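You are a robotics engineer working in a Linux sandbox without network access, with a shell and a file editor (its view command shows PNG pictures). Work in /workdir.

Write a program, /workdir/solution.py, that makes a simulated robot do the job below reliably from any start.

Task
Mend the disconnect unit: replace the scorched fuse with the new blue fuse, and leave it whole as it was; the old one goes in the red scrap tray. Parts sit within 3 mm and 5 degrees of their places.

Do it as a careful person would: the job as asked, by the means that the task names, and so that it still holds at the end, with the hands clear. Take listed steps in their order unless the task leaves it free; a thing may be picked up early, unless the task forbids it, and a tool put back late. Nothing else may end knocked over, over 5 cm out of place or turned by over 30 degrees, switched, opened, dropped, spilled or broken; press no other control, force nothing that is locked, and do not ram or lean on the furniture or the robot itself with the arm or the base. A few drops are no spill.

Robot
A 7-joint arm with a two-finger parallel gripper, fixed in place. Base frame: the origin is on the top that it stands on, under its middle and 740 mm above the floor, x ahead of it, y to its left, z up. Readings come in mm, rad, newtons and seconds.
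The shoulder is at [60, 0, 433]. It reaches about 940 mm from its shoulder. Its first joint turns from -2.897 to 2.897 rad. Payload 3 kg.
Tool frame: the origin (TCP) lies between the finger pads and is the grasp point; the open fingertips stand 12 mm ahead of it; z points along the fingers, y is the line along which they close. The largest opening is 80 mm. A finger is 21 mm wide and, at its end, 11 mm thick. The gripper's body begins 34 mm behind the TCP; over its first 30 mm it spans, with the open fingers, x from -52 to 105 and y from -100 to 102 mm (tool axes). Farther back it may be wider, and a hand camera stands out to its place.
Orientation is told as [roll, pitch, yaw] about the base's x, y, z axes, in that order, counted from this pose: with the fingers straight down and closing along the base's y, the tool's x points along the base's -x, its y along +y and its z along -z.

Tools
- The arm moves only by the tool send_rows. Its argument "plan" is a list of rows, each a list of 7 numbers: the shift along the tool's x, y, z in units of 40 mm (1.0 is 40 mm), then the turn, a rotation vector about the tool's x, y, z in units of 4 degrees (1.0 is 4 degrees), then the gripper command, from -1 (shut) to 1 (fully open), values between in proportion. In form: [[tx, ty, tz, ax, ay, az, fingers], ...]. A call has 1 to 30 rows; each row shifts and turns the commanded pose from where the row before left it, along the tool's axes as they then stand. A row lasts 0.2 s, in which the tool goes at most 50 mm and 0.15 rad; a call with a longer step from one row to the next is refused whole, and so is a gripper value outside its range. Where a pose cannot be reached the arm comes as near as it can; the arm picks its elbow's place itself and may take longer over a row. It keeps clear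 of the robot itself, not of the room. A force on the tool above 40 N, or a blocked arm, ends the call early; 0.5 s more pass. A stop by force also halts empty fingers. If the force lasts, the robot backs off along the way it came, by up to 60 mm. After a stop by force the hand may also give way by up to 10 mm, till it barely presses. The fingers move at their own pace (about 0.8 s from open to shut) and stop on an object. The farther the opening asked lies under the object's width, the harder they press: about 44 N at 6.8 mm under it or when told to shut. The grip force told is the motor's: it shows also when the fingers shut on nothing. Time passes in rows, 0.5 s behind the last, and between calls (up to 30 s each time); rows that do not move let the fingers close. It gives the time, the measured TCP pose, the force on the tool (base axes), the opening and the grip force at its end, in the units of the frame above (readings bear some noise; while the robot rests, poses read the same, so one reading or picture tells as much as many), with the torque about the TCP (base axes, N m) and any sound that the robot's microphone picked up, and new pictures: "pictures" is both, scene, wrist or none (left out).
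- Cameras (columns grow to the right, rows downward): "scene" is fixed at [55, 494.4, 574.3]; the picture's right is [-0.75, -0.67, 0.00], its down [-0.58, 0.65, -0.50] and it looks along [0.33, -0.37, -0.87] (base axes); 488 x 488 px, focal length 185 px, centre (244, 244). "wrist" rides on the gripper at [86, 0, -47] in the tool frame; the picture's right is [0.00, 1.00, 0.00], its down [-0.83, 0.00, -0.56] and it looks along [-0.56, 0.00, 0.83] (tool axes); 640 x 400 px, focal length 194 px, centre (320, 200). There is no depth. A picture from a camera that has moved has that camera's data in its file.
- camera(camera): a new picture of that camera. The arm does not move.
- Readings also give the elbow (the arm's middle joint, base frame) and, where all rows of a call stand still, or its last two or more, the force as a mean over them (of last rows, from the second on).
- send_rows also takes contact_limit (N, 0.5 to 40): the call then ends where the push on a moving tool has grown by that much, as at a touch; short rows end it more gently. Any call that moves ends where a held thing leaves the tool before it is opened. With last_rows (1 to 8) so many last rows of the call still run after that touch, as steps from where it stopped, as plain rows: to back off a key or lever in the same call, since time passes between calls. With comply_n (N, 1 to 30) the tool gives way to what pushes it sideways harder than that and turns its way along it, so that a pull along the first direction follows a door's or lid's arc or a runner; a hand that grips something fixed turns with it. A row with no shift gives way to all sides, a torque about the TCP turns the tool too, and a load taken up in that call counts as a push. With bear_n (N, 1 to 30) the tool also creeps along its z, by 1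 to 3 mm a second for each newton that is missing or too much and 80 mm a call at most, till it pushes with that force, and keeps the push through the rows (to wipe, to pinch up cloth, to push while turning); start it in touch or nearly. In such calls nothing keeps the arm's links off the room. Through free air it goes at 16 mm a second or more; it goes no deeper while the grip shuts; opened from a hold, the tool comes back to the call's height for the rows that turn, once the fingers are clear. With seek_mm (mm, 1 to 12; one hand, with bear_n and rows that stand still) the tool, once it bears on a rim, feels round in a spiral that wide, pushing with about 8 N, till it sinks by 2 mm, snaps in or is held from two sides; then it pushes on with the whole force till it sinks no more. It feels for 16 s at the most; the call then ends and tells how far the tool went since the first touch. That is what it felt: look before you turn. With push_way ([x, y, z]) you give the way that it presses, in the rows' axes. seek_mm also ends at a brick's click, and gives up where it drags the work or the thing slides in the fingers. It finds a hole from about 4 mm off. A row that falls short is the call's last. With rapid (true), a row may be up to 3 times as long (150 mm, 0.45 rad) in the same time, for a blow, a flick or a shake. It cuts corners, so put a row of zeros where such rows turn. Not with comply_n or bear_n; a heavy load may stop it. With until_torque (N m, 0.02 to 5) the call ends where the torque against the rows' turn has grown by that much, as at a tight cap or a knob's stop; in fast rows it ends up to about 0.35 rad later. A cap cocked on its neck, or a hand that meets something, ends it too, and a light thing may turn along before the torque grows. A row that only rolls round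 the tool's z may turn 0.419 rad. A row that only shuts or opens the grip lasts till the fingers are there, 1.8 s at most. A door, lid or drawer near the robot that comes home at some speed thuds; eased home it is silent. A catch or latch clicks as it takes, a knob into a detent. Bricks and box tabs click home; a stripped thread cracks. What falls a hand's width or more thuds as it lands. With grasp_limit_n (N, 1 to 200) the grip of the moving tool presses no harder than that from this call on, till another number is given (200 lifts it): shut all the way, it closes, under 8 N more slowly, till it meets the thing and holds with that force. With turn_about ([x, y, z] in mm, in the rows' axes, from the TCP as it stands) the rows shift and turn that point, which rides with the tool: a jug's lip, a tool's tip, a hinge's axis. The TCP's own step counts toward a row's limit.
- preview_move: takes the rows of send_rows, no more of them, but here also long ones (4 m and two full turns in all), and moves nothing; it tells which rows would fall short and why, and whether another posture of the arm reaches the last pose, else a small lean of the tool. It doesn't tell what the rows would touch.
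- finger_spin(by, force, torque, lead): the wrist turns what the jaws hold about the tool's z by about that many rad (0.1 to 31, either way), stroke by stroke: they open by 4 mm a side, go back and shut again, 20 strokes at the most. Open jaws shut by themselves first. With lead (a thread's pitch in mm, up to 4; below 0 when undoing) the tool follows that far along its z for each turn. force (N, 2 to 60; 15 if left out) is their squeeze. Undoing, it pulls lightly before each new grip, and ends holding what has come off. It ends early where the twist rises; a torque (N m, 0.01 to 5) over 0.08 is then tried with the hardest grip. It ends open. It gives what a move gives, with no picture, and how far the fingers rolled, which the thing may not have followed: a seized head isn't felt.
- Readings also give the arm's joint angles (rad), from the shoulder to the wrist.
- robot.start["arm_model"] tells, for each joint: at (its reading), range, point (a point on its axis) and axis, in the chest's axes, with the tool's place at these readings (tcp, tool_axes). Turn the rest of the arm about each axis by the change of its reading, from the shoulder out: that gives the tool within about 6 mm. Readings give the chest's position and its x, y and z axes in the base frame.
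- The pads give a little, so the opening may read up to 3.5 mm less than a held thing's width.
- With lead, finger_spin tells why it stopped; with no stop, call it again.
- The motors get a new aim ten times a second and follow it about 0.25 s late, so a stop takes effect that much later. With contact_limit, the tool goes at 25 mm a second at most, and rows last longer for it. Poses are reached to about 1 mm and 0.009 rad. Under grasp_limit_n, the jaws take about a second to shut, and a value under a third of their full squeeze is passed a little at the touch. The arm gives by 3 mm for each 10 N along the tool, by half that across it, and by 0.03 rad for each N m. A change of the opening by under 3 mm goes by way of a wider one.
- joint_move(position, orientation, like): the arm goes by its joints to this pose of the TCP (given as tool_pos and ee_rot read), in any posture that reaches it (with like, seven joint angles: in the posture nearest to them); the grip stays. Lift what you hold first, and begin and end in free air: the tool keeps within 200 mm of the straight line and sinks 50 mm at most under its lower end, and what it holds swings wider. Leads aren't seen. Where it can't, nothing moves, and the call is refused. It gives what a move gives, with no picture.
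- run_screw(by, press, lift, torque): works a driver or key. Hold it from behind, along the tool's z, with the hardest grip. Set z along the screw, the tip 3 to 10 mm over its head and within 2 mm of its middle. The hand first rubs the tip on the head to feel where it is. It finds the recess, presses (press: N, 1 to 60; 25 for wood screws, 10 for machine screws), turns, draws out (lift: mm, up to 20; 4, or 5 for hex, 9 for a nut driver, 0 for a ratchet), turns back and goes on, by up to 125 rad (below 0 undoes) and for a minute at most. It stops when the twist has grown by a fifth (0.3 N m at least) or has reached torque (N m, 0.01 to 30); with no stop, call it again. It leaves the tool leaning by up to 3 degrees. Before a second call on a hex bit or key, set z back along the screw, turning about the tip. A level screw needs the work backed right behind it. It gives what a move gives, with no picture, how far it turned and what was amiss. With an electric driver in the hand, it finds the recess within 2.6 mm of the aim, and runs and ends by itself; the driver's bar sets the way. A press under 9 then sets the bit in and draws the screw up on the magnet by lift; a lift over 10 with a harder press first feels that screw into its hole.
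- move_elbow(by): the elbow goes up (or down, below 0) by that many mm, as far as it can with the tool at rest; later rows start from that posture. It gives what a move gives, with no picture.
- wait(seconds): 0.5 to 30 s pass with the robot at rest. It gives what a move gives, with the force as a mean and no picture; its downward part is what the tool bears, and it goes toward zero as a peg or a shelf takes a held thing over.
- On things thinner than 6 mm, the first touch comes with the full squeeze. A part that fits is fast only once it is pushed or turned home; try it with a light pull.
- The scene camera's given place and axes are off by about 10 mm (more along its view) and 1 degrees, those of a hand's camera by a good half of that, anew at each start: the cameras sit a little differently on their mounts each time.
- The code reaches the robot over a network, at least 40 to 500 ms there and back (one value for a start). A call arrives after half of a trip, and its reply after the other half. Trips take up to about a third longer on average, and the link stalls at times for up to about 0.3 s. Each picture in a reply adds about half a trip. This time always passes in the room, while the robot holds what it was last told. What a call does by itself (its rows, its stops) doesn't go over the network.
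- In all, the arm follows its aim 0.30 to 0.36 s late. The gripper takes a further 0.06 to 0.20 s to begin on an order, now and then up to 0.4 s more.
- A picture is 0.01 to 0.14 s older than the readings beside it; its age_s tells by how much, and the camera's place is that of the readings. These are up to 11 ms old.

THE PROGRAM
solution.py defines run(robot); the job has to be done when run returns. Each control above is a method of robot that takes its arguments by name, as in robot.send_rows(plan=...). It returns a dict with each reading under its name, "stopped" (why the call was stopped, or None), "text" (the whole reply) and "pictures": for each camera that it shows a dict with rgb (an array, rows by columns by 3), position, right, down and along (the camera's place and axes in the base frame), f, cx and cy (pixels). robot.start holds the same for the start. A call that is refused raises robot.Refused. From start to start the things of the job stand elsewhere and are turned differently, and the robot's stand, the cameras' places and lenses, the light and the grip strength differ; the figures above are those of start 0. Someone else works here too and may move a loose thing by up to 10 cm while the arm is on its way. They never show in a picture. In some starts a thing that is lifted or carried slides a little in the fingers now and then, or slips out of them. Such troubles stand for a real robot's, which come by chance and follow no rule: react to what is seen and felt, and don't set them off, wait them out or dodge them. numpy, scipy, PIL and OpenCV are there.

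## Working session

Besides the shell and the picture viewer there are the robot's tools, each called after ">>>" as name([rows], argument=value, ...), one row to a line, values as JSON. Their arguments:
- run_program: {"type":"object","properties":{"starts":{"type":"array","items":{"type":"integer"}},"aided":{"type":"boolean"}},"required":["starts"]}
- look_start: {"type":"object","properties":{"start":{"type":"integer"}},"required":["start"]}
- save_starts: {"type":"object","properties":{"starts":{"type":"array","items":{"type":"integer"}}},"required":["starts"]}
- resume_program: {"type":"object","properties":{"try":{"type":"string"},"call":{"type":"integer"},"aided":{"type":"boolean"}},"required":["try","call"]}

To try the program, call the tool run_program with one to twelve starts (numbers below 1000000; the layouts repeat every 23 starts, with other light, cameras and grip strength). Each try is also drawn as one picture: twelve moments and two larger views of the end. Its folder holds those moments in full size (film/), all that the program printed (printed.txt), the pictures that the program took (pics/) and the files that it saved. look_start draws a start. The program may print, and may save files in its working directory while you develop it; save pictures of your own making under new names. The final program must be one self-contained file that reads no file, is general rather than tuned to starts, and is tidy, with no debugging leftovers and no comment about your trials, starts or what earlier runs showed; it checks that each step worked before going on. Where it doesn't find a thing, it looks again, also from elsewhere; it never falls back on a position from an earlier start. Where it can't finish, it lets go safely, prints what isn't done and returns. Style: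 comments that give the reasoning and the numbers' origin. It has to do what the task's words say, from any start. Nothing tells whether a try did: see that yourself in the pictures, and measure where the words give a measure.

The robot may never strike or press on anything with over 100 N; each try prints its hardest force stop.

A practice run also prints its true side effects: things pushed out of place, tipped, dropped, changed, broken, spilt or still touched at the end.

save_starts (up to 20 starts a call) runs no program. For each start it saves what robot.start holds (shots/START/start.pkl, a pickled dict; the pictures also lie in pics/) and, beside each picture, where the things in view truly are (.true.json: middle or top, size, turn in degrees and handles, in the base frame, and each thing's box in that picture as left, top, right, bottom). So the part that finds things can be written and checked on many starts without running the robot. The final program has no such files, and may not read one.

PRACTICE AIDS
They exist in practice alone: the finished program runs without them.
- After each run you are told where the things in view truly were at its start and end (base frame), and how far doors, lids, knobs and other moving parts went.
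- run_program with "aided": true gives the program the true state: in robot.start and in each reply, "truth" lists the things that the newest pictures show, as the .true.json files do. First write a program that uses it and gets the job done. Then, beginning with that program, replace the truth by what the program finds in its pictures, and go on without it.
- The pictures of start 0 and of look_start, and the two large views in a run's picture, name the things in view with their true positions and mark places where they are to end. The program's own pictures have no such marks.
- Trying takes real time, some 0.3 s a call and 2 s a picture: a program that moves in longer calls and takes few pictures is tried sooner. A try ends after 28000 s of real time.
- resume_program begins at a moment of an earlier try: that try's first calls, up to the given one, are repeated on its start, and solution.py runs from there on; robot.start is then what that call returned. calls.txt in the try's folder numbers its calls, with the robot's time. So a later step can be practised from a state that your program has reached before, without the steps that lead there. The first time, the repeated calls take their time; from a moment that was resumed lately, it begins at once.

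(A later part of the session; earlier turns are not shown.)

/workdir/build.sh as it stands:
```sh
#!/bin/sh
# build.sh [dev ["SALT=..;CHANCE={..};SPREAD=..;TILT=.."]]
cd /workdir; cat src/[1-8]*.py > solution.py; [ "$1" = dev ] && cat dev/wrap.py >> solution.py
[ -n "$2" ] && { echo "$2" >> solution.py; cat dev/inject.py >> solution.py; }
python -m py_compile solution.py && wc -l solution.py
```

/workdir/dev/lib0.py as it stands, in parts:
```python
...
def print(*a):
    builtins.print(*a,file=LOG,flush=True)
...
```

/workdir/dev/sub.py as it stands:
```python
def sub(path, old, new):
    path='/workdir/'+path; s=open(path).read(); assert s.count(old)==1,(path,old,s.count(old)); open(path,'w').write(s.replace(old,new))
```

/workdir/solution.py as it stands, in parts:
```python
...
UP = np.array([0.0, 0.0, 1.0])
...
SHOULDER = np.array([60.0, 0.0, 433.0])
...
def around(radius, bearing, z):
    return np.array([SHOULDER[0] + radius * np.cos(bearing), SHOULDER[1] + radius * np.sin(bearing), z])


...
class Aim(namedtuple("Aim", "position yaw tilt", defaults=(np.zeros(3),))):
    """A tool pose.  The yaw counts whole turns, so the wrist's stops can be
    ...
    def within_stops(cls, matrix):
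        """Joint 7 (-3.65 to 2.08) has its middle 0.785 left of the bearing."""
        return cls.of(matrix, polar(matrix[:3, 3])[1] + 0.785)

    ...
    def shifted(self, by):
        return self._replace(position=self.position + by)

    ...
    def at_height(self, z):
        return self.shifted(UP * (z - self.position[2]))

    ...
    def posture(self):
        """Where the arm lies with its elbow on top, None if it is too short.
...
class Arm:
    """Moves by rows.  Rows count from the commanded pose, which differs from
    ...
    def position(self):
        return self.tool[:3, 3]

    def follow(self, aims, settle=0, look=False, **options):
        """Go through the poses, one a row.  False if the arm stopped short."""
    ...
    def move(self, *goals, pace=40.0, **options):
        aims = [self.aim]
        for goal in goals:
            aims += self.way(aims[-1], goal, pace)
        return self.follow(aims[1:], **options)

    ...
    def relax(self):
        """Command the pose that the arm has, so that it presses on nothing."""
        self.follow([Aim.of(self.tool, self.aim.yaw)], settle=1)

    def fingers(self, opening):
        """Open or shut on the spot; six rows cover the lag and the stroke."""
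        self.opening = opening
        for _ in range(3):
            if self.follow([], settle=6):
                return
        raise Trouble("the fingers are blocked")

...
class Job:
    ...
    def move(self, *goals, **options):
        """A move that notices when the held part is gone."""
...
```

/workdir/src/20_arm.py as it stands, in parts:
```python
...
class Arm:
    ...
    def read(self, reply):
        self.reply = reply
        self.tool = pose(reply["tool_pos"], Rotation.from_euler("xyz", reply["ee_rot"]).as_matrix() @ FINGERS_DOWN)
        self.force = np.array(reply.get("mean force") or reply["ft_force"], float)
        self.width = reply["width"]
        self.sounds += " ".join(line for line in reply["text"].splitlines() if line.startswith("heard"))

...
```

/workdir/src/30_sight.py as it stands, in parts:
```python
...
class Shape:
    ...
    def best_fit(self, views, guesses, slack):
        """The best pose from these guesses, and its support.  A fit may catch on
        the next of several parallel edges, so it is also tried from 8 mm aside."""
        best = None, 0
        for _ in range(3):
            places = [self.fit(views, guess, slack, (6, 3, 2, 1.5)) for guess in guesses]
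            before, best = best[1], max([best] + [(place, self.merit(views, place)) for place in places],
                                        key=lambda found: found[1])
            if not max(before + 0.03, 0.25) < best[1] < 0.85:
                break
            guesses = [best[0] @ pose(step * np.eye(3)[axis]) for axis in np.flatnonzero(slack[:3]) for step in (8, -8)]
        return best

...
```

View /workdir/my/a.png

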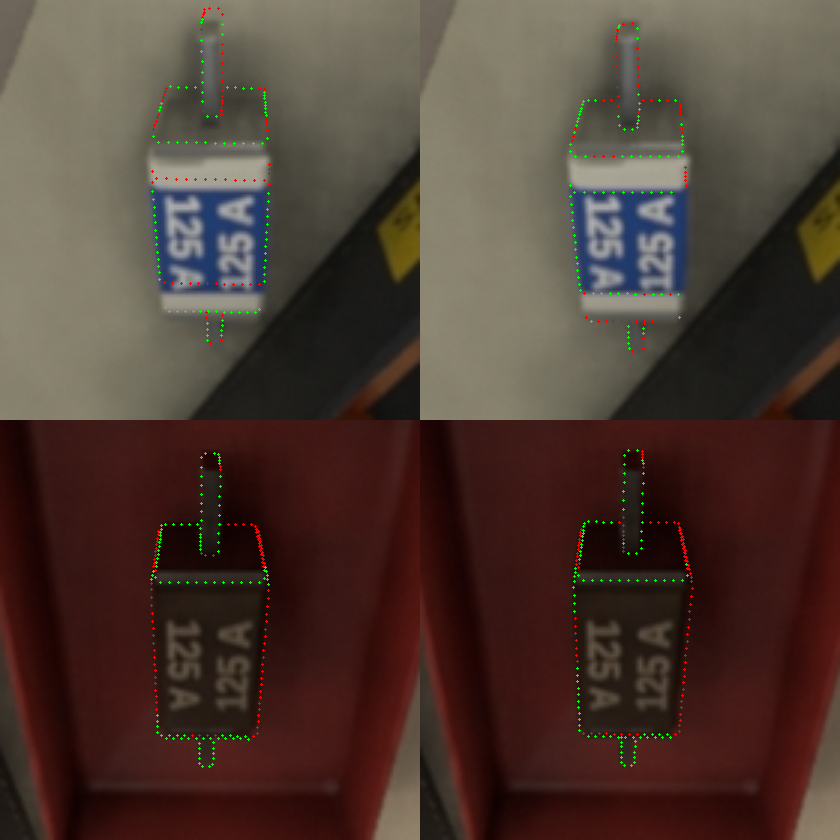

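```bash
cd /workdir && python - <<'E'
exec(open('/workdir/dev/sub.py').read())
sub('src/30_sight.py',"for step in (8, -8)]","for step in (3, -3, 8, -8)]")
sub('src/30_sight.py',"also tried from 8 mm aside","also tried from a little aside")
E
./build.sh dev
```

```text
1488 solution.py
```

>>> run_program(starts=[23,24,25,26,27,28,29,30,31,32,33,34], aided=true)

```text
start 23: the program ran to its end; ended at 276 s after 95 calls; force stops 0; side effects: none; picture: runs/024_start23/film.png
truly, at the start (base frame, mm): blue fuse middle [97.0, 572.0, 15.0], turned -117.0 degrees; grey lid middle [130.0, 380.0, 61.0], turned 90.0 degrees; orange service plug middle [155.0, 450.0, 63.0], turned 90.0 degrees; red scrap tray top [-4.0, 353.0, 4.0], turned 95.0 degrees; yellow fuse middle [180.0, 620.0, 15.0], turned 90.0 degrees
truly, at the end (base frame, mm): grey lid middle [130.0, 380.0, 61.0], turned 90.0 degrees; orange service plug middle [155.0, 450.0, 63.0], turned 90.0 degrees; scorched fuse middle [-3.0, 352.0, 19.0], turned 95.0 degrees; red scrap tray top [-4.0, 353.0, 4.0], turned 95.0 degrees; yellow fuse middle [180.0, 620.0, 15.0], turned 90.0 degrees; red scrap tray middle [-4.0, 353.0, 18.0], turned 95.0 degrees; green fuse middle [20.0, 620.0, 15.0], turned 90.0 degrees

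start 24: the program ran to its end; ended at 546 s after 148 calls; force stops 0; side effects: none; picture: runs/024_start24/film.png
truly, at the start (base frame, mm): blue fuse middle [374.0, 443.0, 15.0], turned -98.0 degrees; grey lid middle [431.0, 247.0, 61.0], turned 45.0 degrees; orange service plug middle [499.0, 279.0, 63.0], turned 45.0 degrees; red scrap tray top [244.0, 239.0, 4.0], turned 46.0 degrees; leaflet middle [83.0, 431.0, 133.0], turned 40.0 degrees
truly, at the end (base frame, mm): grey lid middle [431.0, 247.0, 61.0], turned 45.0 degrees; orange service plug middle [499.0, 279.0, 63.0], turned 45.0 degrees; scorched fuse middle [243.0, 237.0, 19.0], turned -133.0 degrees; red scrap tray top [244.0, 239.0, 4.0], turned 46.0 degrees; yellow fuse middle [636.0, 382.0, 15.0], turned 45.0 degrees; green fuse middle [523.0, 495.0, 15.0], turned 45.0 degrees; red scrap tray middle [244.0, 239.0, 18.0], turned 46.0 degrees
The service plug slipped out of the fingers; trying again.
The arm was stopped on its way; trying again.
The arm was stopped on its way; trying again.
The arm was stopped on its way; trying again.
The arm was stopped on its way; trying again.
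The arm was stopped on its way; trying again.

start 25: the program ran to its end; ended at 305 s after 86 calls; force stops 0; side effects: none; picture: runs/024_start25/film.png
truly, at the start (base frame, mm): blue fuse middle [587.0, 445.0, 15.0], turned 47.0 degrees; grey lid middle [431.0, 247.0, 61.0], turned 45.0 degrees; orange service plug middle [499.0, 279.0, 63.0], turned 45.0 degrees; red scrap tray top [296.0, 340.0, 4.0], turned 25.0 degrees; leaflet middle [113.0, 448.0, 133.0], turned 44.0 degrees; red scrap tray middle [296.0, 340.0, 18.0], turned 25.0 degrees
truly, at the end (base frame, mm): grey lid middle [431.0, 247.0, 61.0], turned 45.0 degrees; orange service plug middle [605.0, 296.0, 23.0], turned 0.0 degrees; scorched fuse middle [294.0, 338.0, 19.0], turned 25.0 degrees; red scrap tray top [296.0, 340.0, 4.0], turned 25.0 degrees; red scrap tray middle [296.0, 340.0, 18.0], turned 25.0 degrees; yellow fuse middle [636.0, 382.0, 15.0], turned 45.0 degrees; green fuse middle [523.0, 495.0, 15.0], turned 45.0 degrees; leaflet middle [113.0, 448.0, 133.0], turned 44.0 degrees
Stopped: there is no room for the fingers at the service plug.  Not done: put the service plug back.

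start 26: the program ran to its end; ended at 52 s after 10 calls; force stops 0; side effects: none; picture: runs/024_start26/film.png
truly, at the start (base frame, mm): blue fuse middle [195.0, 715.0, 15.0], turned -3.0 degrees; grey lid middle [230.0, 480.0, 61.0], turned 90.0 degrees; orange service plug middle [255.0, 550.0, 63.0], turned 90.0 degrees; red scrap tray top [83.0, 374.0, 4.0], turned 98.0 degrees; red scrap tray middle [83.0, 374.0, 18.0], turned 98.0 degrees
truly, at the end (base frame, mm): blue fuse middle [195.0, 715.0, 15.0], turned -3.0 degrees; grey lid middle [230.0, 480.0, 61.0], turned 90.0 degrees; orange service plug middle [255.0, 550.0, 63.0], turned 90.0 degrees; red scrap tray top [83.0, 374.0, 4.0], turned 98.0 degrees
Stopped: the disconnect unit is nowhere to be seen.  Not done: find the unit; find the blue fuse; pull the service plug; take the lid off; scrap the scorched fuse; fit the blue fuse; put the lid back; put the service plug back.

start 27: the program ran to its end; ended at 324 s after 104 calls; force stops 0; side effects: none; picture: runs/024_start27/film.png
truly, at the start (base frame, mm): blue fuse middle [399.0, 274.0, 15.0], turned -13.0 degrees; grey lid middle [467.0, 71.0, 61.0], turned 45.0 degrees; orange service plug middle [534.0, 102.0, 63.0], turned 45.0 degrees; red scrap tray top [301.0, 171.0, 4.0], turned 43.0 degrees; leaflet middle [293.0, 424.0, 133.0], turned 47.0 degrees; red scrap tray middle [301.0, 171.0, 18.0], turned 43.0 degrees; green fuse middle [559.0, 318.0, 15.0], turned 45.0 degrees; yellow fuse middle [672.0, 205.0, 15.0], turned 45.0 degrees
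truly, at the end (base frame, mm): grey lid middle [467.0, 71.0, 61.0], turned 45.0 degrees; orange service plug middle [534.0, 102.0, 63.0], turned 45.0 degrees; scorched fuse middle [301.0, 169.0, 19.0], turned 43.0 degrees; red scrap tray top [301.0, 171.0, 4.0], turned 43.0 degrees; yellow fuse middle [672.0, 205.0, 15.0], turned 45.0 degrees; green fuse middle [559.0, 318.0, 15.0], turned 45.0 degrees; red scrap tray middle [301.0, 171.0, 18.0], turned 43.0 degrees; leaflet middle [293.0, 424.0, 133.0], turned 47.0 degrees

start 28: the program ran to its end; ended at 273 s after 76 calls; force stops 0; side effects: none; picture: runs/024_start28/film.png
truly, at the start (base frame, mm): blue fuse middle [329.0, 545.0, 15.0], turned -66.0 degrees; grey lid middle [361.0, 318.0, 61.0], turned 45.0 degrees; orange service plug middle [428.0, 350.0, 63.0], turned 45.0 degrees; red scrap tray top [240.0, 432.0, 4.0], turned 39.0 degrees; leaflet middle [117.0, 614.0, 133.0], turned 34.0 degrees; red scrap tray middle [240.0, 432.0, 18.0], turned 39.0 degrees; green fuse middle [453.0, 566.0, 15.0], turned 45.0 degrees; yellow fuse middle [566.0, 453.0, 15.0], turned 45.0 degrees
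truly, at the end (base frame, mm): blue fuse middle [329.0, 545.0, 15.0], turned -66.0 degrees; grey lid middle [15.0, 322.0, 17.0], turned 0.0 degrees; orange service plug middle [482.0, 486.0, 23.0], turned 45.0 degrees; scorched fuse middle [333.0, 290.0, 40.0], turned 45.0 degrees; red scrap tray top [240.0, 432.0, 4.0], turned 39.0 degrees; red scrap tray middle [240.0, 432.0, 18.0], turned 39.0 degrees; yellow fuse middle [566.0, 453.0, 15.0], turned 45.0 degrees; green fuse middle [453.0, 566.0, 15.0], turned 45.0 degrees; leaflet middle [117.0, 614.0, 133.0], turned 34.0 degrees
The arm was stopped on its way; trying again.
The arm was stopped on its way; trying again.
The arm was stopped on its way; trying again.
The arm was stopped on its way; trying again.
The arm was stopped on its way; trying again.
The arm was stopped on its way; trying again.
The arm was stopped on its way; trying again.
The arm was stopped on its way; trying again.
The arm was stopped on its way; trying again.
The arm was stopped on its way; trying again.
Stopped: the scorched fuse can't be got to its place.  Not done: scrap the scorched fuse; fit the blue fuse; put the lid back; put the service plug back.

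start 29: the program ran to its end; ended at 293 s after 104 calls; force stops 0; side effects: none; picture: runs/024_start29/film.png
truly, at the start (base frame, mm): blue fuse middle [372.0, 359.0, 15.0], turned -41.0 degrees; grey lid middle [431.0, 177.0, 61.0], turned 45.0 degrees; orange service plug middle [499.0, 208.0, 63.0], turned 45.0 degrees; red scrap tray top [229.0, 182.0, 4.0], turned 33.0 degrees; yellow fuse middle [636.0, 311.0, 15.0], turned 45.0 degrees; red scrap tray middle [229.0, 182.0, 18.0], turned 33.0 degrees; green fuse middle [523.0, 424.0, 15.0], turned 45.0 degrees
truly, at the end (base frame, mm): grey lid middle [431.0, 177.0, 61.0], turned 45.0 degrees; orange service plug middle [499.0, 208.0, 63.0], turned 45.0 degrees; scorched fuse middle [238.0, 190.0, 19.0], turned -147.0 degrees; red scrap tray top [229.0, 182.0, 4.0], turned 33.0 degrees; yellow fuse middle [636.0, 311.0, 15.0], turned 45.0 degrees; green fuse middle [523.0, 424.0, 15.0], turned 45.0 degrees; red scrap tray middle [229.0, 182.0, 18.0], turned 33.0 degrees

start 30: the program ran to its end; ended at 347 s after 133 calls; force stops 0; side effects: none; picture: runs/024_start30/film.png
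truly, at the start (base frame, mm): blue fuse middle [399.0, 371.0, 15.0], turned -23.0 degrees; grey lid middle [467.0, 212.0, 61.0], turned 45.0 degrees; orange service plug middle [534.0, 244.0, 63.0], turned 45.0 degrees; red scrap tray top [270.0, 241.0, 4.0], turned 42.0 degrees
truly, at the end (base frame, mm): grey lid middle [467.0, 212.0, 61.0], turned 45.0 degrees; orange service plug middle [534.0, 244.0, 63.0], turned 45.0 degrees; scorched fuse middle [270.0, 241.0, 19.0], turned 42.0 degrees; red scrap tray top [270.0, 241.0, 4.0], turned 42.0 degrees; yellow fuse middle [672.0, 346.0, 15.0], turned 45.0 degrees; green fuse middle [559.0, 460.0, 15.0], turned 45.0 degrees; red scrap tray middle [270.0, 241.0, 18.0], turned 42.0 degrees; leaflet middle [238.0, 538.0, 133.0], turned 30.0 degrees

start 31: the program ran to its end; ended at 287 s after 100 calls; force stops 0; side effects: none; picture: runs/024_start31/film.png
truly, at the start (base frame, mm): blue fuse middle [481.0, 389.0, 15.0], turned -53.0 degrees; grey lid middle [502.0, 177.0, 61.0], turned 45.0 degrees; orange service plug middle [569.0, 209.0, 63.0], turned 45.0 degrees; red scrap tray top [332.0, 297.0, 4.0], turned 34.0 degrees; red scrap tray middle [332.0, 297.0, 18.0], turned 34.0 degrees; green fuse middle [594.0, 424.0, 15.0], turned 45.0 degrees; yellow fuse middle [707.0, 311.0, 15.0], turned 45.0 degrees; leaflet middle [304.0, 562.0, 133.0], turned 37.0 degrees
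truly, at the end (base frame, mm): grey lid middle [502.0, 177.0, 61.0], turned 45.0 degrees; orange service plug middle [569.0, 209.0, 63.0], turned 45.0 degrees; scorched fuse middle [332.0, 297.0, 19.0], turned 34.0 degrees; red scrap tray top [332.0, 297.0, 4.0], turned 34.0 degrees; yellow fuse middle [707.0, 311.0, 15.0], turned 45.0 degrees; green fuse middle [594.0, 424.0, 15.0], turned 45.0 degrees; red scrap tray middle [332.0, 297.0, 18.0], turned 34.0 degrees

start 32: the program ran to its end; ended at 324 s after 116 calls; force stops 0; side effects: none; picture: runs/024_start32/film.png
truly, at the start (base frame, mm): blue fuse middle [334.0, 585.0, 15.0], turned 73.0 degrees; grey lid middle [230.0, 480.0, 61.0], turned 90.0 degrees; orange service plug middle [255.0, 550.0, 63.0], turned 90.0 degrees; red scrap tray top [61.0, 430.0, 4.0], turned 87.0 degrees
truly, at the end (base frame, mm): grey lid middle [230.0, 480.0, 61.0], turned 90.0 degrees; orange service plug middle [255.0, 550.0, 63.0], turned 90.0 degrees; scorched fuse middle [58.0, 428.0, 19.0], turned 88.0 degrees; red scrap tray top [61.0, 430.0, 4.0], turned 87.0 degrees; yellow fuse middle [280.0, 720.0, 15.0], turned 90.0 degrees; green fuse middle [120.0, 720.0, 15.0], turned 90.0 degrees; red scrap tray middle [61.0, 430.0, 18.0], turned 87.0 degrees; leaflet middle [-118.0, 591.0, 133.0], turned 92.0 degrees

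start 33: the program ran to its end; ended at 292 s after 102 calls; force stops 0; side effects: none; picture: runs/024_start33/film.png
truly, at the start (base frame, mm): blue fuse middle [261.0, 636.0, 15.0], turned -167.0 degrees; grey lid middle [180.0, 480.0, 61.0], turned 90.0 degrees; orange service plug middle [205.0, 550.0, 63.0], turned 90.0 degrees; red scrap tray top [41.0, 416.0, 4.0], turned 84.0 degrees; leaflet middle [-157.0, 438.0, 133.0], turned 92.0 degrees; red scrap tray middle [41.0, 416.0, 18.0], turned 84.0 degrees; green fuse middle [70.0, 720.0, 15.0], turned 90.0 degrees
truly, at the end (base frame, mm): grey lid middle [180.0, 480.0, 61.0], turned 90.0 degrees; orange service plug middle [205.0, 550.0, 63.0], turned 90.0 degrees; scorched fuse middle [42.0, 416.0, 19.0], turned 84.0 degrees; red scrap tray top [41.0, 416.0, 4.0], turned 84.0 degrees; yellow fuse middle [230.0, 720.0, 15.0], turned 90.0 degrees; green fuse middle [70.0, 720.0, 15.0], turned 90.0 degrees; red scrap tray middle [41.0, 416.0, 18.0], turned 84.0 degrees; leaflet middle [-160.0, 437.0, 133.0], turned 93.0 degrees

start 34: the program ran to its end; ended at 306 s after 109 calls; force stops 0; side effects: none; picture: runs/024_start34/film.png
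truly, at the start (base frame, mm): blue fuse middle [447.0, 230.0, 15.0], turned 169.0 degrees; grey lid middle [467.0, 71.0, 61.0], turned 45.0 degrees; orange service plug middle [534.0, 102.0, 63.0], turned 45.0 degrees; red scrap tray top [269.0, 117.0, 4.0], turned 29.0 degrees; red scrap tray middle [269.0, 117.0, 18.0], turned 29.0 degrees
truly, at the end (base frame, mm): grey lid middle [467.0, 71.0, 61.0], turned 45.0 degrees; orange service plug middle [534.0, 102.0, 63.0], turned 45.0 degrees; scorched fuse middle [278.0, 123.0, 19.0], turned 29.0 degrees; red scrap tray top [269.0, 117.0, 4.0], turned 29.0 degrees; yellow fuse middle [672.0, 205.0, 15.0], turned 45.0 degrees; green fuse middle [559.0, 318.0, 15.0], turned 45.0 degrees; red scrap tray middle [269.0, 117.0, 18.0], turned 29.0 degrees
```

```bash
cd /workdir && python dev/stat.py 024 | cut -c1-170 | grep -v "^     slide" | head -70; echo; cat runs/024_start26/log.txt | cut -c1-260; echo; grep -m3 -B3 -A3 " ! .*reach" runs/024_start28/log.txt | cut -c1-300
```

```text
024_start23 275.9 c95   end; real 308 cpu 35
024_start24 545.5 c148  end; real 502 cpu 104
     DROP service plug at  289.3 c90  w 0.2 z 102.9
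      289.3 c90  Mishap('the service plug slipped out of the fingers')
     STOP  319.9 c95  service plug
      322.2 c96  Mishap('the arm was stopped on its way')
     STOP  350.9 c101 service plug
      353.5 c102 Mishap('the arm was stopped on its way')
     STOP  381.6 c107 service plug
      383.9 c108 Mishap('the arm was stopped on its way')
     STOP  411.8 c113 service plug
      414.4 c114 Mishap('the arm was stopped on its way')
     STOP  442.4 c119 service plug
      444.7 c120 Mishap('the arm was stopped on its way')
      481.6 c125 find_fallen support 0.97
      481.6 c125 -> at [202. 32. 20.] [200.7 32.5 0. 0. 0. 8.1] truth-est [-0.5 0. 0. ] yaw -0.2
      498.4 c127 -> cost 6 w 14.0 spare 18 roll 0 tool in part [-11. 0. 38. 0. 0. -0.]
024_start25 305.1 c86   end; real 354 cpu 66
      279.1 c85  Trouble('there is no room for the fingers at the service plu
024_start26 51.6 c10   end; real 47 cpu 7
        6.7 c2   - False [0. 0. 0.] [0. 0. 0.] None
       18.8 c4   - False [-1.3  -0.88 -3.32] [0.82 0.28 0.34] None
       25.5 c5   - False [0. 0. 0.] [0. 0. 0.] None
       33.4 c6   - False [0. 0. 0.] [0. 0. 0.] None
       39.7 c7   - False [0. 0. 0.] [0. 0. 0.] None
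       50.3 c9   - False [0. 0. 0.] [0. 0. 0.] None
024_start27 323.6 c104  end; real 353 cpu 59
024_start28 272.7 c76   end; real 323 cpu 64
       92.0 c13  find_fallen support 0.00
       92.0 c13  -> at [0. 0. 0.] False
      105.3 c16  find_fallen support 0.76
      105.3 c16  -> at [136. 186. 25.] [137.8 182.5 0. -0. -0. 68.9] truth-est [ 0.5 -0.2 0. ] yaw -0.0
     STOP  211.5 c49  scorched fuse
      214.4 c50  Mishap('the arm was stopped on its way')
     STOP  216.3 c51  scorched fuse
      218.5 c52  Mishap('the arm was stopped on its way')
     STOP  220.5 c53  scorched fuse
      222.7 c54  Mishap('the arm was stopped on its way')
     STOP  224.9 c55  scorched fuse
      227.0 c56  Mishap('the arm was stopped on its way')
     STOP  229.2 c57  scorched fuse
      231.1 c58  Mishap('the arm was stopped on its way')
     STOP  233.2 c59  scorched fuse
      235.3 c60  Mishap('the arm was stopped on its way')
     STOP  237.4 c61  scorched fuse
      239.6 c62  Mishap('the arm was stopped on its way')
     STOP  241.6 c63  scorched fuse
      243.8 c64  Mishap('the arm was stopped on its way')
     STOP  246.0 c65  scorched fuse
      248.2 c66  Mishap('the arm was stopped on its way')
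     STOP  250.3 c67  scorched fuse
      252.5 c68  Mishap('the arm was stopped on its way')
     STOP  254.6 c69  scorched fuse
      256.8 c70  Mishap('the arm was stopped on its way')
     STOP  272.7 c76  scorched fuse
024_start29 293.3 c104  end; real 312 cpu 33
024_start30 347.4 c133  end; real 342 cpu 36
      303.7 c110 service plug False short [ 0.6 -0.   6.9] F [-9.78 -4.16 18.54]
      328.0 c124 service plug False short [-0.3 -0.9  7.2] F [-9.84 -6.87 15.56]
024_start31 286.5 c100  end; real 320 cpu 40
024_start32 324.0 c116  end; real 345 cpu 39
      166.1 c47  -> True [-52.1 167.8 31.6 6.2 -5.9 -3. ] lean 9 left at 8
      174.5 c49  -> cost 6 w 26.0 spare 18 roll 0 tool in part [-11. -0. 22. 0. 0. 180.]
024_start33 292.4 c102  end; real 349 cpu 46
024_start34 305.6 c109  end; real 314 cpu 34

   6.7 c2    calibrate
   6.7 c2      view 1 q5 -0.06 miss [ 0.  -0.5  0.1 -0.2 -0.1 -0.1]
   6.7 c2      -> False [0. 0. 0.] [0. 0. 0.] None
  11.4 c3    calibrate
  11.4 c3      view 2 q5 -0.26 miss [ 0.3 -0.  -0.8 -0.   0.3  0.1]
  18.8 c4      view 3 q5 0.03 miss [ 0.6 -0.2 -0.2  0.1 -0.2  0.1]
  18.8 c4      -> False [-1.3  -0.88 -3.32] [0.82 0.28 0.34] None
  25.5 c5    calibrate
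  25.5 c5      view 4 q5 0.13 miss [-1.1 -0.3 -0.2  0.   0.   0.1]
  25.5 c5      -> False [0. 0. 0.] [0. 0. 0.] None
  33.4 c6    calibrate
  33.4 c6      view 5 q5 -0.46 miss [-0.4 -0.5  1.9  0.1  0.   0.2]
  33.4 c6      -> False [0. 0. 0.] [0. 0. 0.] None
  39.7 c7    calibrate
  39.7 c7      view 6 q5 0.14 miss [-0.6 -0.5  0.6  0.2  0.1  0.4]
  39.7 c7      -> False [0. 0. 0.] [0. 0. 0.] None
  50.3 c9    calibrate
  50.3 c9      view 7 q5 -0.64 miss [-0.  -3.8  0.   0.   0.   0.5]
  50.3 c9      -> False [0. 0. 0.] [0. 0. 0.] None
  50.3 c9    withdraw
  51.6 c10   end; real 47 cpu 7

 208.0 c48       view 20 q5 2.17 miss [ 0.4  0.5 -9.7 -0.2  0.1 -0.1]
 208.0 c48       -> True hold [-0.2  0.  -0.2 -0.  -0.  -0. ] truth-est [ 0.5 -0.1  1. ] yaw -0.4 w 25.6 T (array([-0.4, -0.1,  6.2]), 0)
 208.0 c48   scrap
 211.5 c49     ! None ['out of reach, approached as far as the arm can: row 11 (row 11: joint 5, 6 at its end (1 is at the shoulder); short by 25.0 mm and 0.017 rad)'] F [ 0.9  0.3 -0.8] w 25.6 z 173.4
 214.4 c50     EXC Mishap('the arm was stopped on its way')
 214.4 c50   park
 216.3 c51     ! None ['out of reach, approached as far as the arm can: row 3 (row 3: joint 5, 6 at its end (1 is at the shoulder); short by 13.0 mm and 0.017 rad)'] F [-0.2 -0.1 -1.2] w 25.6 z 165.4
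 218.5 c52     EXC Mishap('the arm was stopped on its way')
 218.5 c52   park
 220.5 c53     ! None ['out of reach, approached as far as the arm can: row 3 (row 3: joint 5, 6 at its end (1 is at the shoulder); short by 9.0 mm and 0.017 rad)'] F [-0.1  0.1 -1. ] w 25.6 z 196.7
 222.7 c54     EXC Mishap('the arm was stopped on its way')
 222.7 c54   park
 224.9 c55     ! None ['out of reach, approached as far as the arm can: row 3 (row 3: joint 5, 6 at its end (1 is at the shoulder); short by 13.0 mm and 0.0 rad)'] F [-0.6  0.3 -1.1] w 25.6 z 199.0
```

```bash
cd /workdir && for s in 23 24 25 27 28 29 30 31 32 33 34; do echo -n "$s: "; grep -o "q5 [-0-9.]*" runs/024_start$s/log.txt | cut -c4- | awk '{printf "%.1f ",$1}'; echo; done; sed -n '/c25 /,/c49 /p' runs/024_start28/log.txt | cut -c1-170 | grep -v "^            " | head -60; grep " ! .*reach" runs/024_start24/log.txt | cut -c1-250 | head -2; sed -n '/c91 /,/c96 /p' runs/024_start24/log.txt | cut -c1-200
```

```text
23: -0.1 -0.2 0.1 -0.1 0.2 0.5 0.7 0.5 0.8 0.4 1.0 0.4 0.8 0.7 0.7 0.7 1.0 0.8 0.4 0.5 0.4 0.8 0.5 0.5 0.5 0.5 0.6 0.5 
24: -0.1 -0.3 0.5 0.5 0.7 0.9 1.0 0.9 1.2 0.9 1.2 0.0 0.4 0.8 0.9 0.9 1.4 1.1 0.8 0.9 0.9 1.1 0.9 0.8 0.9 0.3 -0.9 -1.0 -1.4 -1.3 -1.4 -1.3 -1.4 -1.3 -1.4 -1.3 -1.4 -1.3 -1.4 -1.3 -1.3 -1.3 -1.4 -1.3 -1.2 -1.2 0.5 -0.2 0.7 0.7 0.8 0.8 0.8 0.9 0.8 
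25: -0.1 -0.2 0.5 0.5 0.8 0.9 1.1 1.0 1.2 0.8 1.3 0.9 1.2 0.8 0.9 0.9 1.4 1.1 0.8 0.8 0.8 1.1 0.9 
27: -0.1 -0.2 0.2 -0.3 0.6 0.8 0.6 -0.6 -0.6 0.9 0.7 1.1 1.3 1.1 0.1 1.4 1.0 0.2 0.2 0.2 1.1 0.8 1.1 2.1 1.5 0.9 0.5 0.6 0.7 0.6 0.7 0.5 
28: -0.1 -0.2 0.3 -0.0 0.5 0.7 -0.1 0.4 -0.3 0.5 0.5 0.5 0.4 0.7 0.4 0.6 0.5 0.7 2.0 2.2 
29: -0.0 -0.1 0.0 -0.1 0.2 0.4 0.6 0.4 0.7 0.4 0.8 -0.0 0.2 1.1 1.3 1.2 1.5 1.1 0.8 0.8 0.8 1.2 0.9 0.8 0.9 0.9 1.0 0.8 
30: 0.0 0.0 -0.1 0.0 -0.1 0.2 0.2 0.2 0.3 0.8 0.2 0.1 0.1 0.4 0.5 0.5 -0.0 -0.0 0.6 0.6 0.7 0.0 0.0 -0.0 -0.0 -0.0 0.0 0.0 -0.0 -0.0 
31: -0.0 0.0 0.1 -0.0 0.3 0.5 0.7 0.5 0.7 1.5 0.6 0.3 0.5 -0.0 -0.0 -0.0 0.5 0.4 1.5 2.0 1.7 0.5 0.3 0.3 0.4 0.3 0.4 0.3 
32: -0.0 -0.0 -0.0 0.0 -0.0 0.3 0.3 0.3 0.4 0.4 0.4 0.7 0.8 0.4 0.5 0.5 0.5 0.4 0.6 0.6 0.6 0.6 0.4 0.4 0.5 0.5 0.5 0.4 
33: -0.3 0.1 0.5 0.6 0.8 1.0 1.0 1.0 1.1 0.8 1.1 0.8 1.0 0.9 1.0 1.0 1.1 0.9 0.6 0.6 0.7 1.0 0.8 0.8 0.9 0.8 0.8 0.7 
34: 0.0 -0.0 -0.0 0.0 -0.1 0.2 0.3 0.2 0.3 0.3 0.5 -0.0 0.5 0.6 0.7 0.7 0.3 0.2 0.2 0.2 0.2 0.2 0.1 0.1 0.1 0.1 0.1 0.1 
 142.9 c25       ! stopped in row 12: the force on the tool changed by as much as was asked; the commanded pose now lies on the r [] F [-0.1 -0.6  0.3] w 13.2 z 38.2
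 142.9 c25       release
 151.0 c29       -> True [202.9  32.   39.5   0.    0.   -0. ] lean 0 left at 0
 151.0 c29     sight service plug
 151.0 c29       view 17 q5 0.45 miss [ 0.6  0.1  0.9  0.   0.  -0. ]
 151.0 c29       -> True [203.8  32.6   0.    0.    0.    0.1] truth-est [0.6 0.1 0. ] yaw -0.2
 151.0 c29   take lid
 151.0 c29     approach lid
 157.4 c31       -> cost 0 w 14.0 spare 18 roll 0 tool in part [-5. -0. 26.  0.  0. -0.]
 165.1 c34     ! None ['heard: pop'] F [ 0.7  0.7 -1.9] w 13.2 z 82.0
 167.2 c35     check_hold
 167.2 c35       view 18 q5 0.67 miss [ 0.4  0.6 -0.5  0.   0.1 -0.1]
 167.2 c35       -> True hold [ 5.2 -0.   0.  -0.  -0.1 -0. ] truth-est [0.2 0.2 0.4] yaw -0.4 w 13.2 T (array([-5.3,  0.2,  8.6]), 0)
 167.2 c35   park
 173.5 c36     set_down
 179.9 c38       release
 188.1 c42       -> True [-243.6  251.6   26.     0.     0.1  -45. ] lean 0 left at 0
 188.1 c42     sight lid
 188.1 c42       view 19 q5 2.04 miss [ 0.4 -0.1 -9.6 -0.  -0.  -0. ]
 188.1 c42       -> True [-241.4  247.5    0.     0.     0.   -45.3] truth-est [-0.2  0.3  0. ] yaw 0.2
 188.1 c42   take scorched fuse
 188.1 c42     approach scorched fuse
 196.5 c44       -> cost 0 w 26.0 spare 18 roll 0 tool in part [ 0.  0. 22.  0.  0. -0.]
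 205.4 c47     ! None ['heard: pop'] F [-0.4  0.  -0.7] w 25.6 z 53.7
 208.0 c48     check_hold
 208.0 c48       view 20 q5 2.17 miss [ 0.4  0.5 -9.7 -0.2  0.1 -0.1]
 208.0 c48       -> True hold [-0.2  0.  -0.2 -0.  -0.  -0. ] truth-est [ 0.5 -0.1  1. ] yaw -0.4 w 25.6 T (array([-0.4, -0.1,  6.2]), 0)
 208.0 c48   scrap
 211.5 c49     ! None ['out of reach, approached as far as the arm can: row 11 (row 11: joint 5, 6 at its end (1 is at the shoulder); short by 25.0 mm and 0.017 rad)'] F 
 319.9 c95     ! None ['out of reach, approached as far as the arm can: row 2 (row 2: joint 1, 2 at its end (1 is at the shoulder); short by 9.0 mm and 0.0 rad)'] F [-0.7 -0.3 -0.5] w 0.2 z 145.3
 350.9 c101    ! None ['out of reach, approached as far as the arm can: row 3 (row 3: joint 1 at its end (1 is at the shoulder); short by 6.0 mm and 0.0 rad)'] F [-0.3  0.9 -0.1] w 0.2 z 190.3
 294.0 c91     view 26 q5 0.28 miss [ 0.9  0.1 -1.   0.1 -0.2  0. ]
 298.9 c92     view 27 q5 -0.92 miss [ 0.6  0.2 -0.4 -0.1  0.  -0. ]
 302.1 c93     view 28 q5 -0.96 miss [-0.6 -0.1 -0.3 -0.1  0.  -0. ]
 302.1 c93     -> 
            scorched fuse [-140.5  125.4    4.  -178.3] truth-est [ 0.1 -0.6  0. ] yaw 0.3 
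            scrap tray [-138.7  125.     0.     1.3] truth-est [0.2 1.6 0.5] yaw -0.3 
            yellow fuse [239.5 -50.5   0.   -0.3] truth-est [0.3 0.9 0. ] yaw 0.3
 302.1 c93   locate service plug
 318.1 c94     view 29 q5 -1.39 miss [ 0.  -0.1  0.3 -0.1 -0.   0.2]
 319.9 c95     ! None ['out of reach, approached as far as the arm can: row 2 (row 2: joint 1, 2 at its end (1 is at the shoulder); short by 9.0 mm and 0.0 rad)'] F [-0.7 -0.3 -0.5] w 0.2 z 145.3
 322.2 c96     EXC Mishap('the arm was stopped on its way')
```

```bash
cd /workdir && for r in 013 014 015 016 017 023; do for d in runs/${r}_*; do grep -o "q5 [-0-9.]*" $d/log.txt | cut -c4- | awk '{a=$1<0?-$1:$1; if(a>m)m=a} END{printf "%.1f ",m}'; done; done; echo; cat src/[1-8]*.py > solution.py; cat >> solution.py <<'E'

def run(robot):
    np.set_printoptions(precision=2,suppress=True,linewidth=200)
    arm=Arm(robot)
    def show(tag):
        p=Aim.within_stops(arm.tool).posture()
        print(tag,'t %.1f'%arm.reply['time'],np.array(arm.reply['joint angles']),'elbow',np.array(arm.reply['elbow']).round(),'model',p.elbow.round(),np.array(p[:4]),arm.position,arm.reply['stopped'])
    show('start')
    for by in (20,200):
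        try: arm.read(robot.move_elbow(by=by)); show('elbow'); print([l for l in arm.reply['text'].splitlines() if 'elbow' in l.lower()])
        except robot.Refused as e: print('refused',e)
    arm.aim=Aim.within_stops(arm.tool)
    for k in range(2): arm.follow([],settle=10); show('rest')
    arm.move(arm.aim.at_height(250)); show('up')
    p=Aim.within_stops(arm.tool).posture(); e=p.elbow-SHOULDER
    q2=np.arctan2(e[:2]@[np.cos(p.joint1),np.sin(p.joint1)],e[2])-0.255
    like=[p.joint1,q2,0,p.joint4,0,p.joint6,p.joint7]; print('like',np.array(like))
    try: arm.read(robot.joint_move(position=arm.reply['tool_pos'],orientation=arm.reply['ee_rot'],like=[float(x) for x in like])); show('joint'); print(arm.reply['text'][:300])
    except robot.Refused as e: print('refused',e)
    arm.aim=Aim.within_stops(arm.tool)
    for k in range(2): arm.follow([],settle=10); show('rest')
    a=arm.aim
    for k in range(3): arm.move(a.at_height(130)); show('down'); arm.move(a); show('up')
E
```

```text
0.8 0.7 1.2 1.3 1.8 2.8 0.9 0.8 1.1 1.9 0.4 0.7 1.6 1.6 2.1 0.3 1.7 1.0 1.4 0.7 0.6 0.6 0.7 1.7 2.1 1.1 1.9 1.4 0.8 1.7 1.0 1.1 1.3 1.9 0.8 1.1 1.0 1.8 2.0 1.4 0.7 
```

>>> resume_program(try="024_start28", call=42, aided=true)

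```text
start 28: the program ran to its end; ended at 218 s after 14 calls; force stops 0; side effects: none; picture: runs/025_start28/film.png
truly, at the start (base frame, mm): blue fuse middle [329.0, 545.0, 15.0], turned -66.0 degrees; grey lid middle [361.0, 318.0, 61.0], turned 45.0 degrees; orange service plug middle [428.0, 350.0, 63.0], turned 45.0 degrees; red scrap tray top [240.0, 432.0, 4.0], turned 39.0 degrees; leaflet middle [117.0, 614.0, 133.0], turned 34.0 degrees; red scrap tray middle [240.0, 432.0, 18.0], turned 39.0 degrees; green fuse middle [453.0, 566.0, 15.0], turned 45.0 degrees; yellow fuse middle [566.0, 453.0, 15.0], turned 45.0 degrees
truly, at the end (base frame, mm): blue fuse middle [329.0, 545.0, 15.0], turned -66.0 degrees; grey lid middle [15.0, 322.0, 17.0], turned 0.0 degrees; orange service plug middle [482.0, 486.0, 23.0], turned 45.0 degrees; scorched fuse middle [332.0, 290.0, 31.0], turned 45.0 degrees; red scrap tray top [240.0, 432.0, 4.0], turned 39.0 degrees; red scrap tray middle [240.0, 432.0, 18.0], turned 39.0 degrees; leaflet middle [117.0, 614.0, 133.0], turned 34.0 degrees
 0.54  0.71  2.48  2.17 -0.41 -0.37] elbow [ 88. 220. 671.] model [ 37. 149. 723.] [1.72 2.9  0.02 1.72] [ 11.2 322.  132.3] None
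['elbow: [87.7, 220.0, 671.3]']
elbow t 187.3 [ 1.46  0.48  0.39  2.4   2.6  -0.34 -0.82] elbow [ 53. 218. 674.] model [ 37. 149. 722.] [1.72 2.9  0.02 1.72] [ 11.1 322.2 132.3] None
['elbow: [53.1, 217.6, 674.5]']
rest t 190.2 [ 1.46  0.48  0.39  2.4   2.6  -0.34 -0.82] elbow [ 53. 218. 674.] model [ 37. 150. 722.] [1.72 2.9  0.02 1.72] [ 11.1 322.1 132.2] None
rest t 193.2 [ 1.46  0.48  0.39  2.4   2.6  -0.34 -0.82] elbow [ 53. 218. 674.] model [ 37. 150. 722.] [1.72 2.9  0.02 1.72] [ 11.1 322.1 132.2] None
up t 195.1 [ 1.09  0.24  0.72  2.41  2.85 -0.57 -1.11] elbow [ 76. 145. 725.] model [ 60.   1. 760.] [1.72 2.96 0.43 1.72] [  9.8 322.1 238.7] None
like [ 1.72 -0.25  0.    2.96  0.    0.43  1.72]
joint t 200.0 [ 1.68 -0.25  0.06  2.96  0.04  0.43  1.69] elbow [ 54.   4. 760.] model [ 60.   2. 760.] [1.72 2.96 0.43 1.72] [ 10.1 322.4 238.5] None
time: 200.0
tool_pos: [10.1, 322.4, 238.5]
ee_rot: [0.002, 0.002, 0.005]
ft_force: [0.5, 1.1, 1.1]
moment: [0.02, 0.0, 0.0]
width: 31.5
grasp_force: 0.1
joint angles: [1.676, -0.25, 0.058, 2.958, 0.04, 0.429, 1.691]
elbow: [53.5, 3.7, 759.9]
chest position: [-0.1, 0.0, 433.0]
chest axes: [[1.0, 0.0,
rest t 202.9 [ 1.68 -0.25  0.06  2.96  0.04  0.43  1.69] elbow [ 54.   4. 760.] model [ 60.   2. 760.] [1.72 2.96 0.43 1.72] [ 10.1 322.4 238.5] None
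rest t 205.8 [ 1.68 -0.25  0.06  2.96  0.04  0.43  1.69] elbow [ 54.   4. 760.] model [ 60.   2. 760.] [1.72 2.96 0.43 1.72] [ 10.1 322.4 238.5] None
down t 207.8 [ 1.72  0.24  0.01  2.9   0.02 -0.    1.71] elbow [ 37. 155. 719.] model [ 36. 153. 720.] [ 1.72  2.9  -0.    1.72] [  9.2 322.6 129.7] None
up t 209.7 [ 1.7  -0.25  0.03  2.96  0.02  0.43  1.7 ] elbow [ 55.   1. 761.] model [ 60.   2. 760.] [1.72 2.96 0.42 1.72] [  9.9 322.1 238. ] None
down t 211.7 [ 1.72  0.24  0.01  2.9   0.04 -0.    1.69] elbow [ 36. 154. 721.] model [ 37. 154. 720.] [ 1.72  2.9  -0.01  1.72] [ 10.6 322.6 129.4] None
up t 213.6 [ 1.72 -0.25  0.    2.96  0.01  0.43  1.71] elbow [ 60.   5. 760.] model [ 60.   1. 760.] [1.72 2.96 0.43 1.72] [  9.9 322.4 239.5] None
down t 215.6 [ 1.71  0.24  0.01  2.9   0.   -0.01  1.72] elbow [ 37. 156. 720.] model [ 36. 154. 720.] [ 1.72  2.9  -0.01  1.72] [ 10.  322.8 129.1] None
up t 217.5 [ 1.76 -0.25 -0.04  2.96 -0.02  0.43  1.74] elbow [ 64.  -1. 760.] model [ 60.   1. 760.] [1.73 2.96 0.43 1.72] [  9.  321.6 239. ] None
```

>>> resume_program(try="024_start24", call=94, aided=true)

```text
start 24: the program ran to its end; ended at 342 s after 14 calls; force stops 0; side effects: none; picture: runs/026_start24/film.png
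truly, at the start (base frame, mm): blue fuse middle [374.0, 443.0, 15.0], turned -98.0 degrees; grey lid middle [431.0, 247.0, 61.0], turned 45.0 degrees; orange service plug middle [499.0, 279.0, 63.0], turned 45.0 degrees; red scrap tray top [244.0, 239.0, 4.0], turned 46.0 degrees; leaflet middle [83.0, 431.0, 133.0], turned 40.0 degrees
truly, at the end (base frame, mm): grey lid middle [431.0, 247.0, 61.0], turned 45.0 degrees; orange service plug middle [523.0, 446.0, 14.0], turned 38.0 degrees; scorched fuse middle [243.0, 237.0, 19.0], turned -133.0 degrees; red scrap tray top [244.0, 239.0, 4.0], turned 46.0 degrees; green fuse middle [523.0, 495.0, 15.0], turned 44.0 degrees; yellow fuse middle [636.0, 382.0, 15.0], turned 45.0 degrees; red scrap tray middle [244.0, 239.0, 18.0], turned 46.0 degrees
1. 243. 601.] model [264. 172. 621.] [ 0.7   1.83  0.6  -0.08] [550.9 413.7 145. ] None
['elbow: [200.8, 242.9, 600.6]']
elbow t 315.1 [ 0.89  0.72 -0.19  1.83  0.22  0.62 -0.23] elbow [243. 197. 620.] model [265. 172. 621.] [ 0.7   1.83  0.6  -0.08] [551.  413.7 145. ] None
['elbow: [243.0, 197.3, 619.9]']
rest t 318.1 [ 0.89  0.72 -0.19  1.83  0.22  0.62 -0.23] elbow [243. 197. 620.] model [265. 172. 621.] [ 0.7   1.83  0.6  -0.08] [550.9 413.7 144.9] None
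rest t 321.1 [ 0.89  0.72 -0.19  1.83  0.22  0.62 -0.23] elbow [243. 197. 620.] model [265. 172. 621.] [ 0.7   1.83  0.6  -0.08] [550.9 413.7 144.9] None
up t 323.1 [ 0.9   0.51 -0.22  1.86  0.16  0.79 -0.18] elbow [214. 168. 667.] model [232. 144. 671.] [ 0.7   1.86  0.78 -0.09] [551.1 413.1 250. ] None
like [ 0.7   0.5   0.    1.86  0.    0.78 -0.09]
joint t 324.6 [ 0.7   0.5  -0.01  1.86  0.01  0.78 -0.09] elbow [228. 145. 672.] model [232. 144. 670.] [ 0.7   1.86  0.78 -0.09] [551.4 413.2 249.6] None
time: 324.6
tool_pos: [551.4, 413.2, 249.6]
ee_rot: [0.002, -0.002, 0.784]
ft_force: [-0.4, -1.0, -0.7]
moment: [-0.02, -0.01, 0.0]
width: 0.1
grasp_force: 17.6
joint angles: [0.705, 0.501, -0.007, 1.857, 0.009, 0.782, -0.091]
elbow: [228.3, 145.2, 671.6]
chest position: [-0.1, 0.0, 433.0]
chest axe
rest t 327.6 [ 0.71  0.5  -0.01  1.86  0.01  0.78 -0.09] elbow [228. 145. 672.] model [232. 144. 670.] [ 0.7   1.86  0.78 -0.09] [551.3 413.3 249.6] None
rest t 330.5 [ 0.71  0.5  -0.01  1.86  0.01  0.78 -0.09] elbow [228. 145. 672.] model [232. 144. 670.] [ 0.7   1.86  0.78 -0.09] [551.3 413.3 249.6] None
down t 332.5 [ 0.7   0.74  0.    1.82  0.    0.58 -0.09] elbow [268. 177. 612.] model [269. 176. 612.] [ 0.7   1.82  0.58 -0.09] [551.4 413.6 130.4] None
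up t 334.4 [ 0.69  0.5   0.01  1.86 -0.    0.78 -0.08] elbow [231. 140. 670.] model [232. 144. 670.] [ 0.7   1.86  0.78 -0.09] [551.1 413.  249. ] None
down t 336.4 [ 0.68  0.73  0.02  1.82 -0.01  0.58 -0.08] elbow [270. 174. 611.] model [269. 176. 612.] [ 0.7   1.82  0.58 -0.09] [551.1 413.2 130.5] None
up t 338.4 [ 0.67  0.5   0.03  1.86 -0.01  0.78 -0.08] elbow [232. 142. 669.] model [232. 144. 671.] [ 0.7   1.86  0.78 -0.09] [551.1 412.5 249.8] None
down t 340.4 [ 0.67  0.74  0.03  1.82 -0.03  0.58 -0.07] elbow [273. 172. 614.] model [269. 176. 612.] [ 0.7   1.82  0.58 -0.08] [550.7 413.4 129.5] None
up t 342.3 [ 0.66  0.5   0.04  1.85 -0.03  0.78 -0.07] elbow [237. 140. 669.] model [232. 145. 670.] [ 0.7   1.85  0.78 -0.08] [551.3 414.1 249.9] None
```

```bash
cd /workdir && cat src/[1-8]*.py > solution.py; cat >> solution.py <<'E'

def run(robot):
    np.set_printoptions(precision=2,suppress=True,linewidth=200)
    arm=Arm(robot); arm.opening=0; arm.aim=Aim.within_stops(arm.tool)
    known=('time','tool_pos','ee_rot','ft_force','moment','width','grasp_force','joint angles','elbow','chest','mean force')
    def show(tag):
        print(tag,'t %.1f'%arm.reply['time'],np.array(arm.reply['joint angles']),'z %.1f'%arm.position[2],'miss',arm.position-arm.aim.position,[l[:260] for l in arm.reply['text'].splitlines() if not l.startswith(known)])
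    show('start'); a=arm.aim.at_height(26)
    arm.move(a.shifted(UP*20),pace=12,contact_limit=6); show('20')
    arm.move(a.shifted(-UP*4),pace=2,contact_limit=3); show('-4')
    arm.relax(); show('relax'); arm.fingers(32); arm.move(a.at_height(130)); show('up')
    b=Aim(around(450,1.2,200),1.2); arm.move(b,settle=2); show('b')
    for k in range(10):
        arm.move(b._replace(yaw=1.2+(k%2-0.5)*1.6),settle=2); m=arm.position-arm.aim.position; q=arm.reply['joint angles'][4]; t=arm.reply['time']
        arm.read(robot.move_elbow(by=150)); print(k,'before',m,round(q,2),'after',arm.position-arm.aim.position,round(arm.reply['joint angles'][4],2),round(arm.reply['time']-t,1))
E
```

```text
(no output)
```

>>> resume_program(try="024_start28", call=36, aided=true)

```text
start 28: the program ran to its end; ended at 214 s after 26 calls; force stops 0; side effects: none; picture: runs/027_start28/film.png
truly, at the start (base frame, mm): blue fuse middle [329.0, 545.0, 15.0], turned -66.0 degrees; grey lid middle [361.0, 318.0, 61.0], turned 45.0 degrees; orange service plug middle [428.0, 350.0, 63.0], turned 45.0 degrees; red scrap tray top [240.0, 432.0, 4.0], turned 39.0 degrees; leaflet middle [117.0, 614.0, 133.0], turned 34.0 degrees; red scrap tray middle [240.0, 432.0, 18.0], turned 39.0 degrees; green fuse middle [453.0, 566.0, 15.0], turned 45.0 degrees; yellow fuse middle [566.0, 453.0, 15.0], turned 45.0 degrees
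truly, at the end (base frame, mm): blue fuse middle [329.0, 545.0, 15.0], turned -66.0 degrees; grey lid middle [16.0, 324.0, 17.0], turned -1.0 degrees; orange service plug middle [482.0, 486.0, 23.0], turned 45.0 degrees; scorched fuse middle [332.0, 290.0, 31.0], turned 45.0 degrees; red scrap tray top [240.0, 432.0, 4.0], turned 39.0 degrees; red scrap tray middle [240.0, 432.0, 18.0], turned 39.0 degrees; leaflet middle [117.0, 614.0, 133.0], turned 34.0 degrees; green fuse middle [453.0, 566.0, 15.0], turned 45.0 degrees; yellow fuse middle [566.0, 453.0, 15.0], turned 45.0 degrees
start t 169.7 [ 1.96  0.41  0.01  2.73  1.19 -0.    0.78] z 97.6 miss [0. 0. 0.] ["joints allow a turn about the tool's z of: [1.396, -6.283]"]
20 t 173.0 [ 1.84  0.66  0.12  2.46  1.91 -0.08  0.03] z 44.8 miss [-0.   0.6 -1.2] ["joints allow a turn about the tool's z of: [3.142, -2.793]"]
-4 t 176.3 [ 1.92  0.7   0.05  2.43  1.97 -0.03 -0.02] z 31.9 miss [0.2 0.  9.9] ["joints allow a turn about the tool's z of: [2.618, -1.047]"]
relax t 177.7 [ 1.86  0.67  0.1   2.46  1.92 -0.07  0.02] z 41.5 miss [1.2 1.  9.6] ["joints allow a turn about the tool's z of: [2.793, -2.443]"]
up t 182.5 [ 1.1   0.55  0.81  2.5   2.1  -0.46 -0.32] z 138.9 miss [2.8 0.4 8.9] ["joints allow a turn about the tool's z of: [3.142, -3.491]"]
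b t 185.2 [ 1.09  0.51  0.34  2.1   2.84 -0.57 -2.33] z 186.2 miss [0. 0. 0.] ['out of reach, approached as far as the arm can: row 9 (row 9: joint 5, 6 at its end (1 is at the shoulder); short by 28.0 mm and 0.122 rad)', "joints allow a turn about the tool's z of: [4.363, -1.396]"]
0 before [0. 0. 0.] 2.85 after [-0.1 -0.1  0. ] 2.85 1.2
1 before [0. 0. 0.] 2.85 after [0. 0. 0.] 2.85 1.2
2 before [0. 0. 0.] 2.87 after [-0.1 -0.1 -0.1] 2.87 1.3
3 before [0. 0. 0.] 2.84 after [ 0.  -0.1  0. ] 2.84 1.3
4 before [0. 0. 0.] 2.87 after [-0.1  0.   0. ] 2.87 1.2
5 before [0. 0. 0.] 2.83 after [-0.1  0.1  0. ] 2.83 1.2
6 before [0. 0. 0.] 2.87 after [ 0.1  0.  -0.1] 2.87 1.2
7 before [0. 0. 0.] 2.85 after [0. 0. 0.] 2.85 1.3
8 before [0. 0. 0.] 2.88 after [0.  0.  0.1] 2.88 1.2
9 before [0. 0. 0.] 2.87 after [-0.2  0.1 -0.1] 2.87 1.2
```

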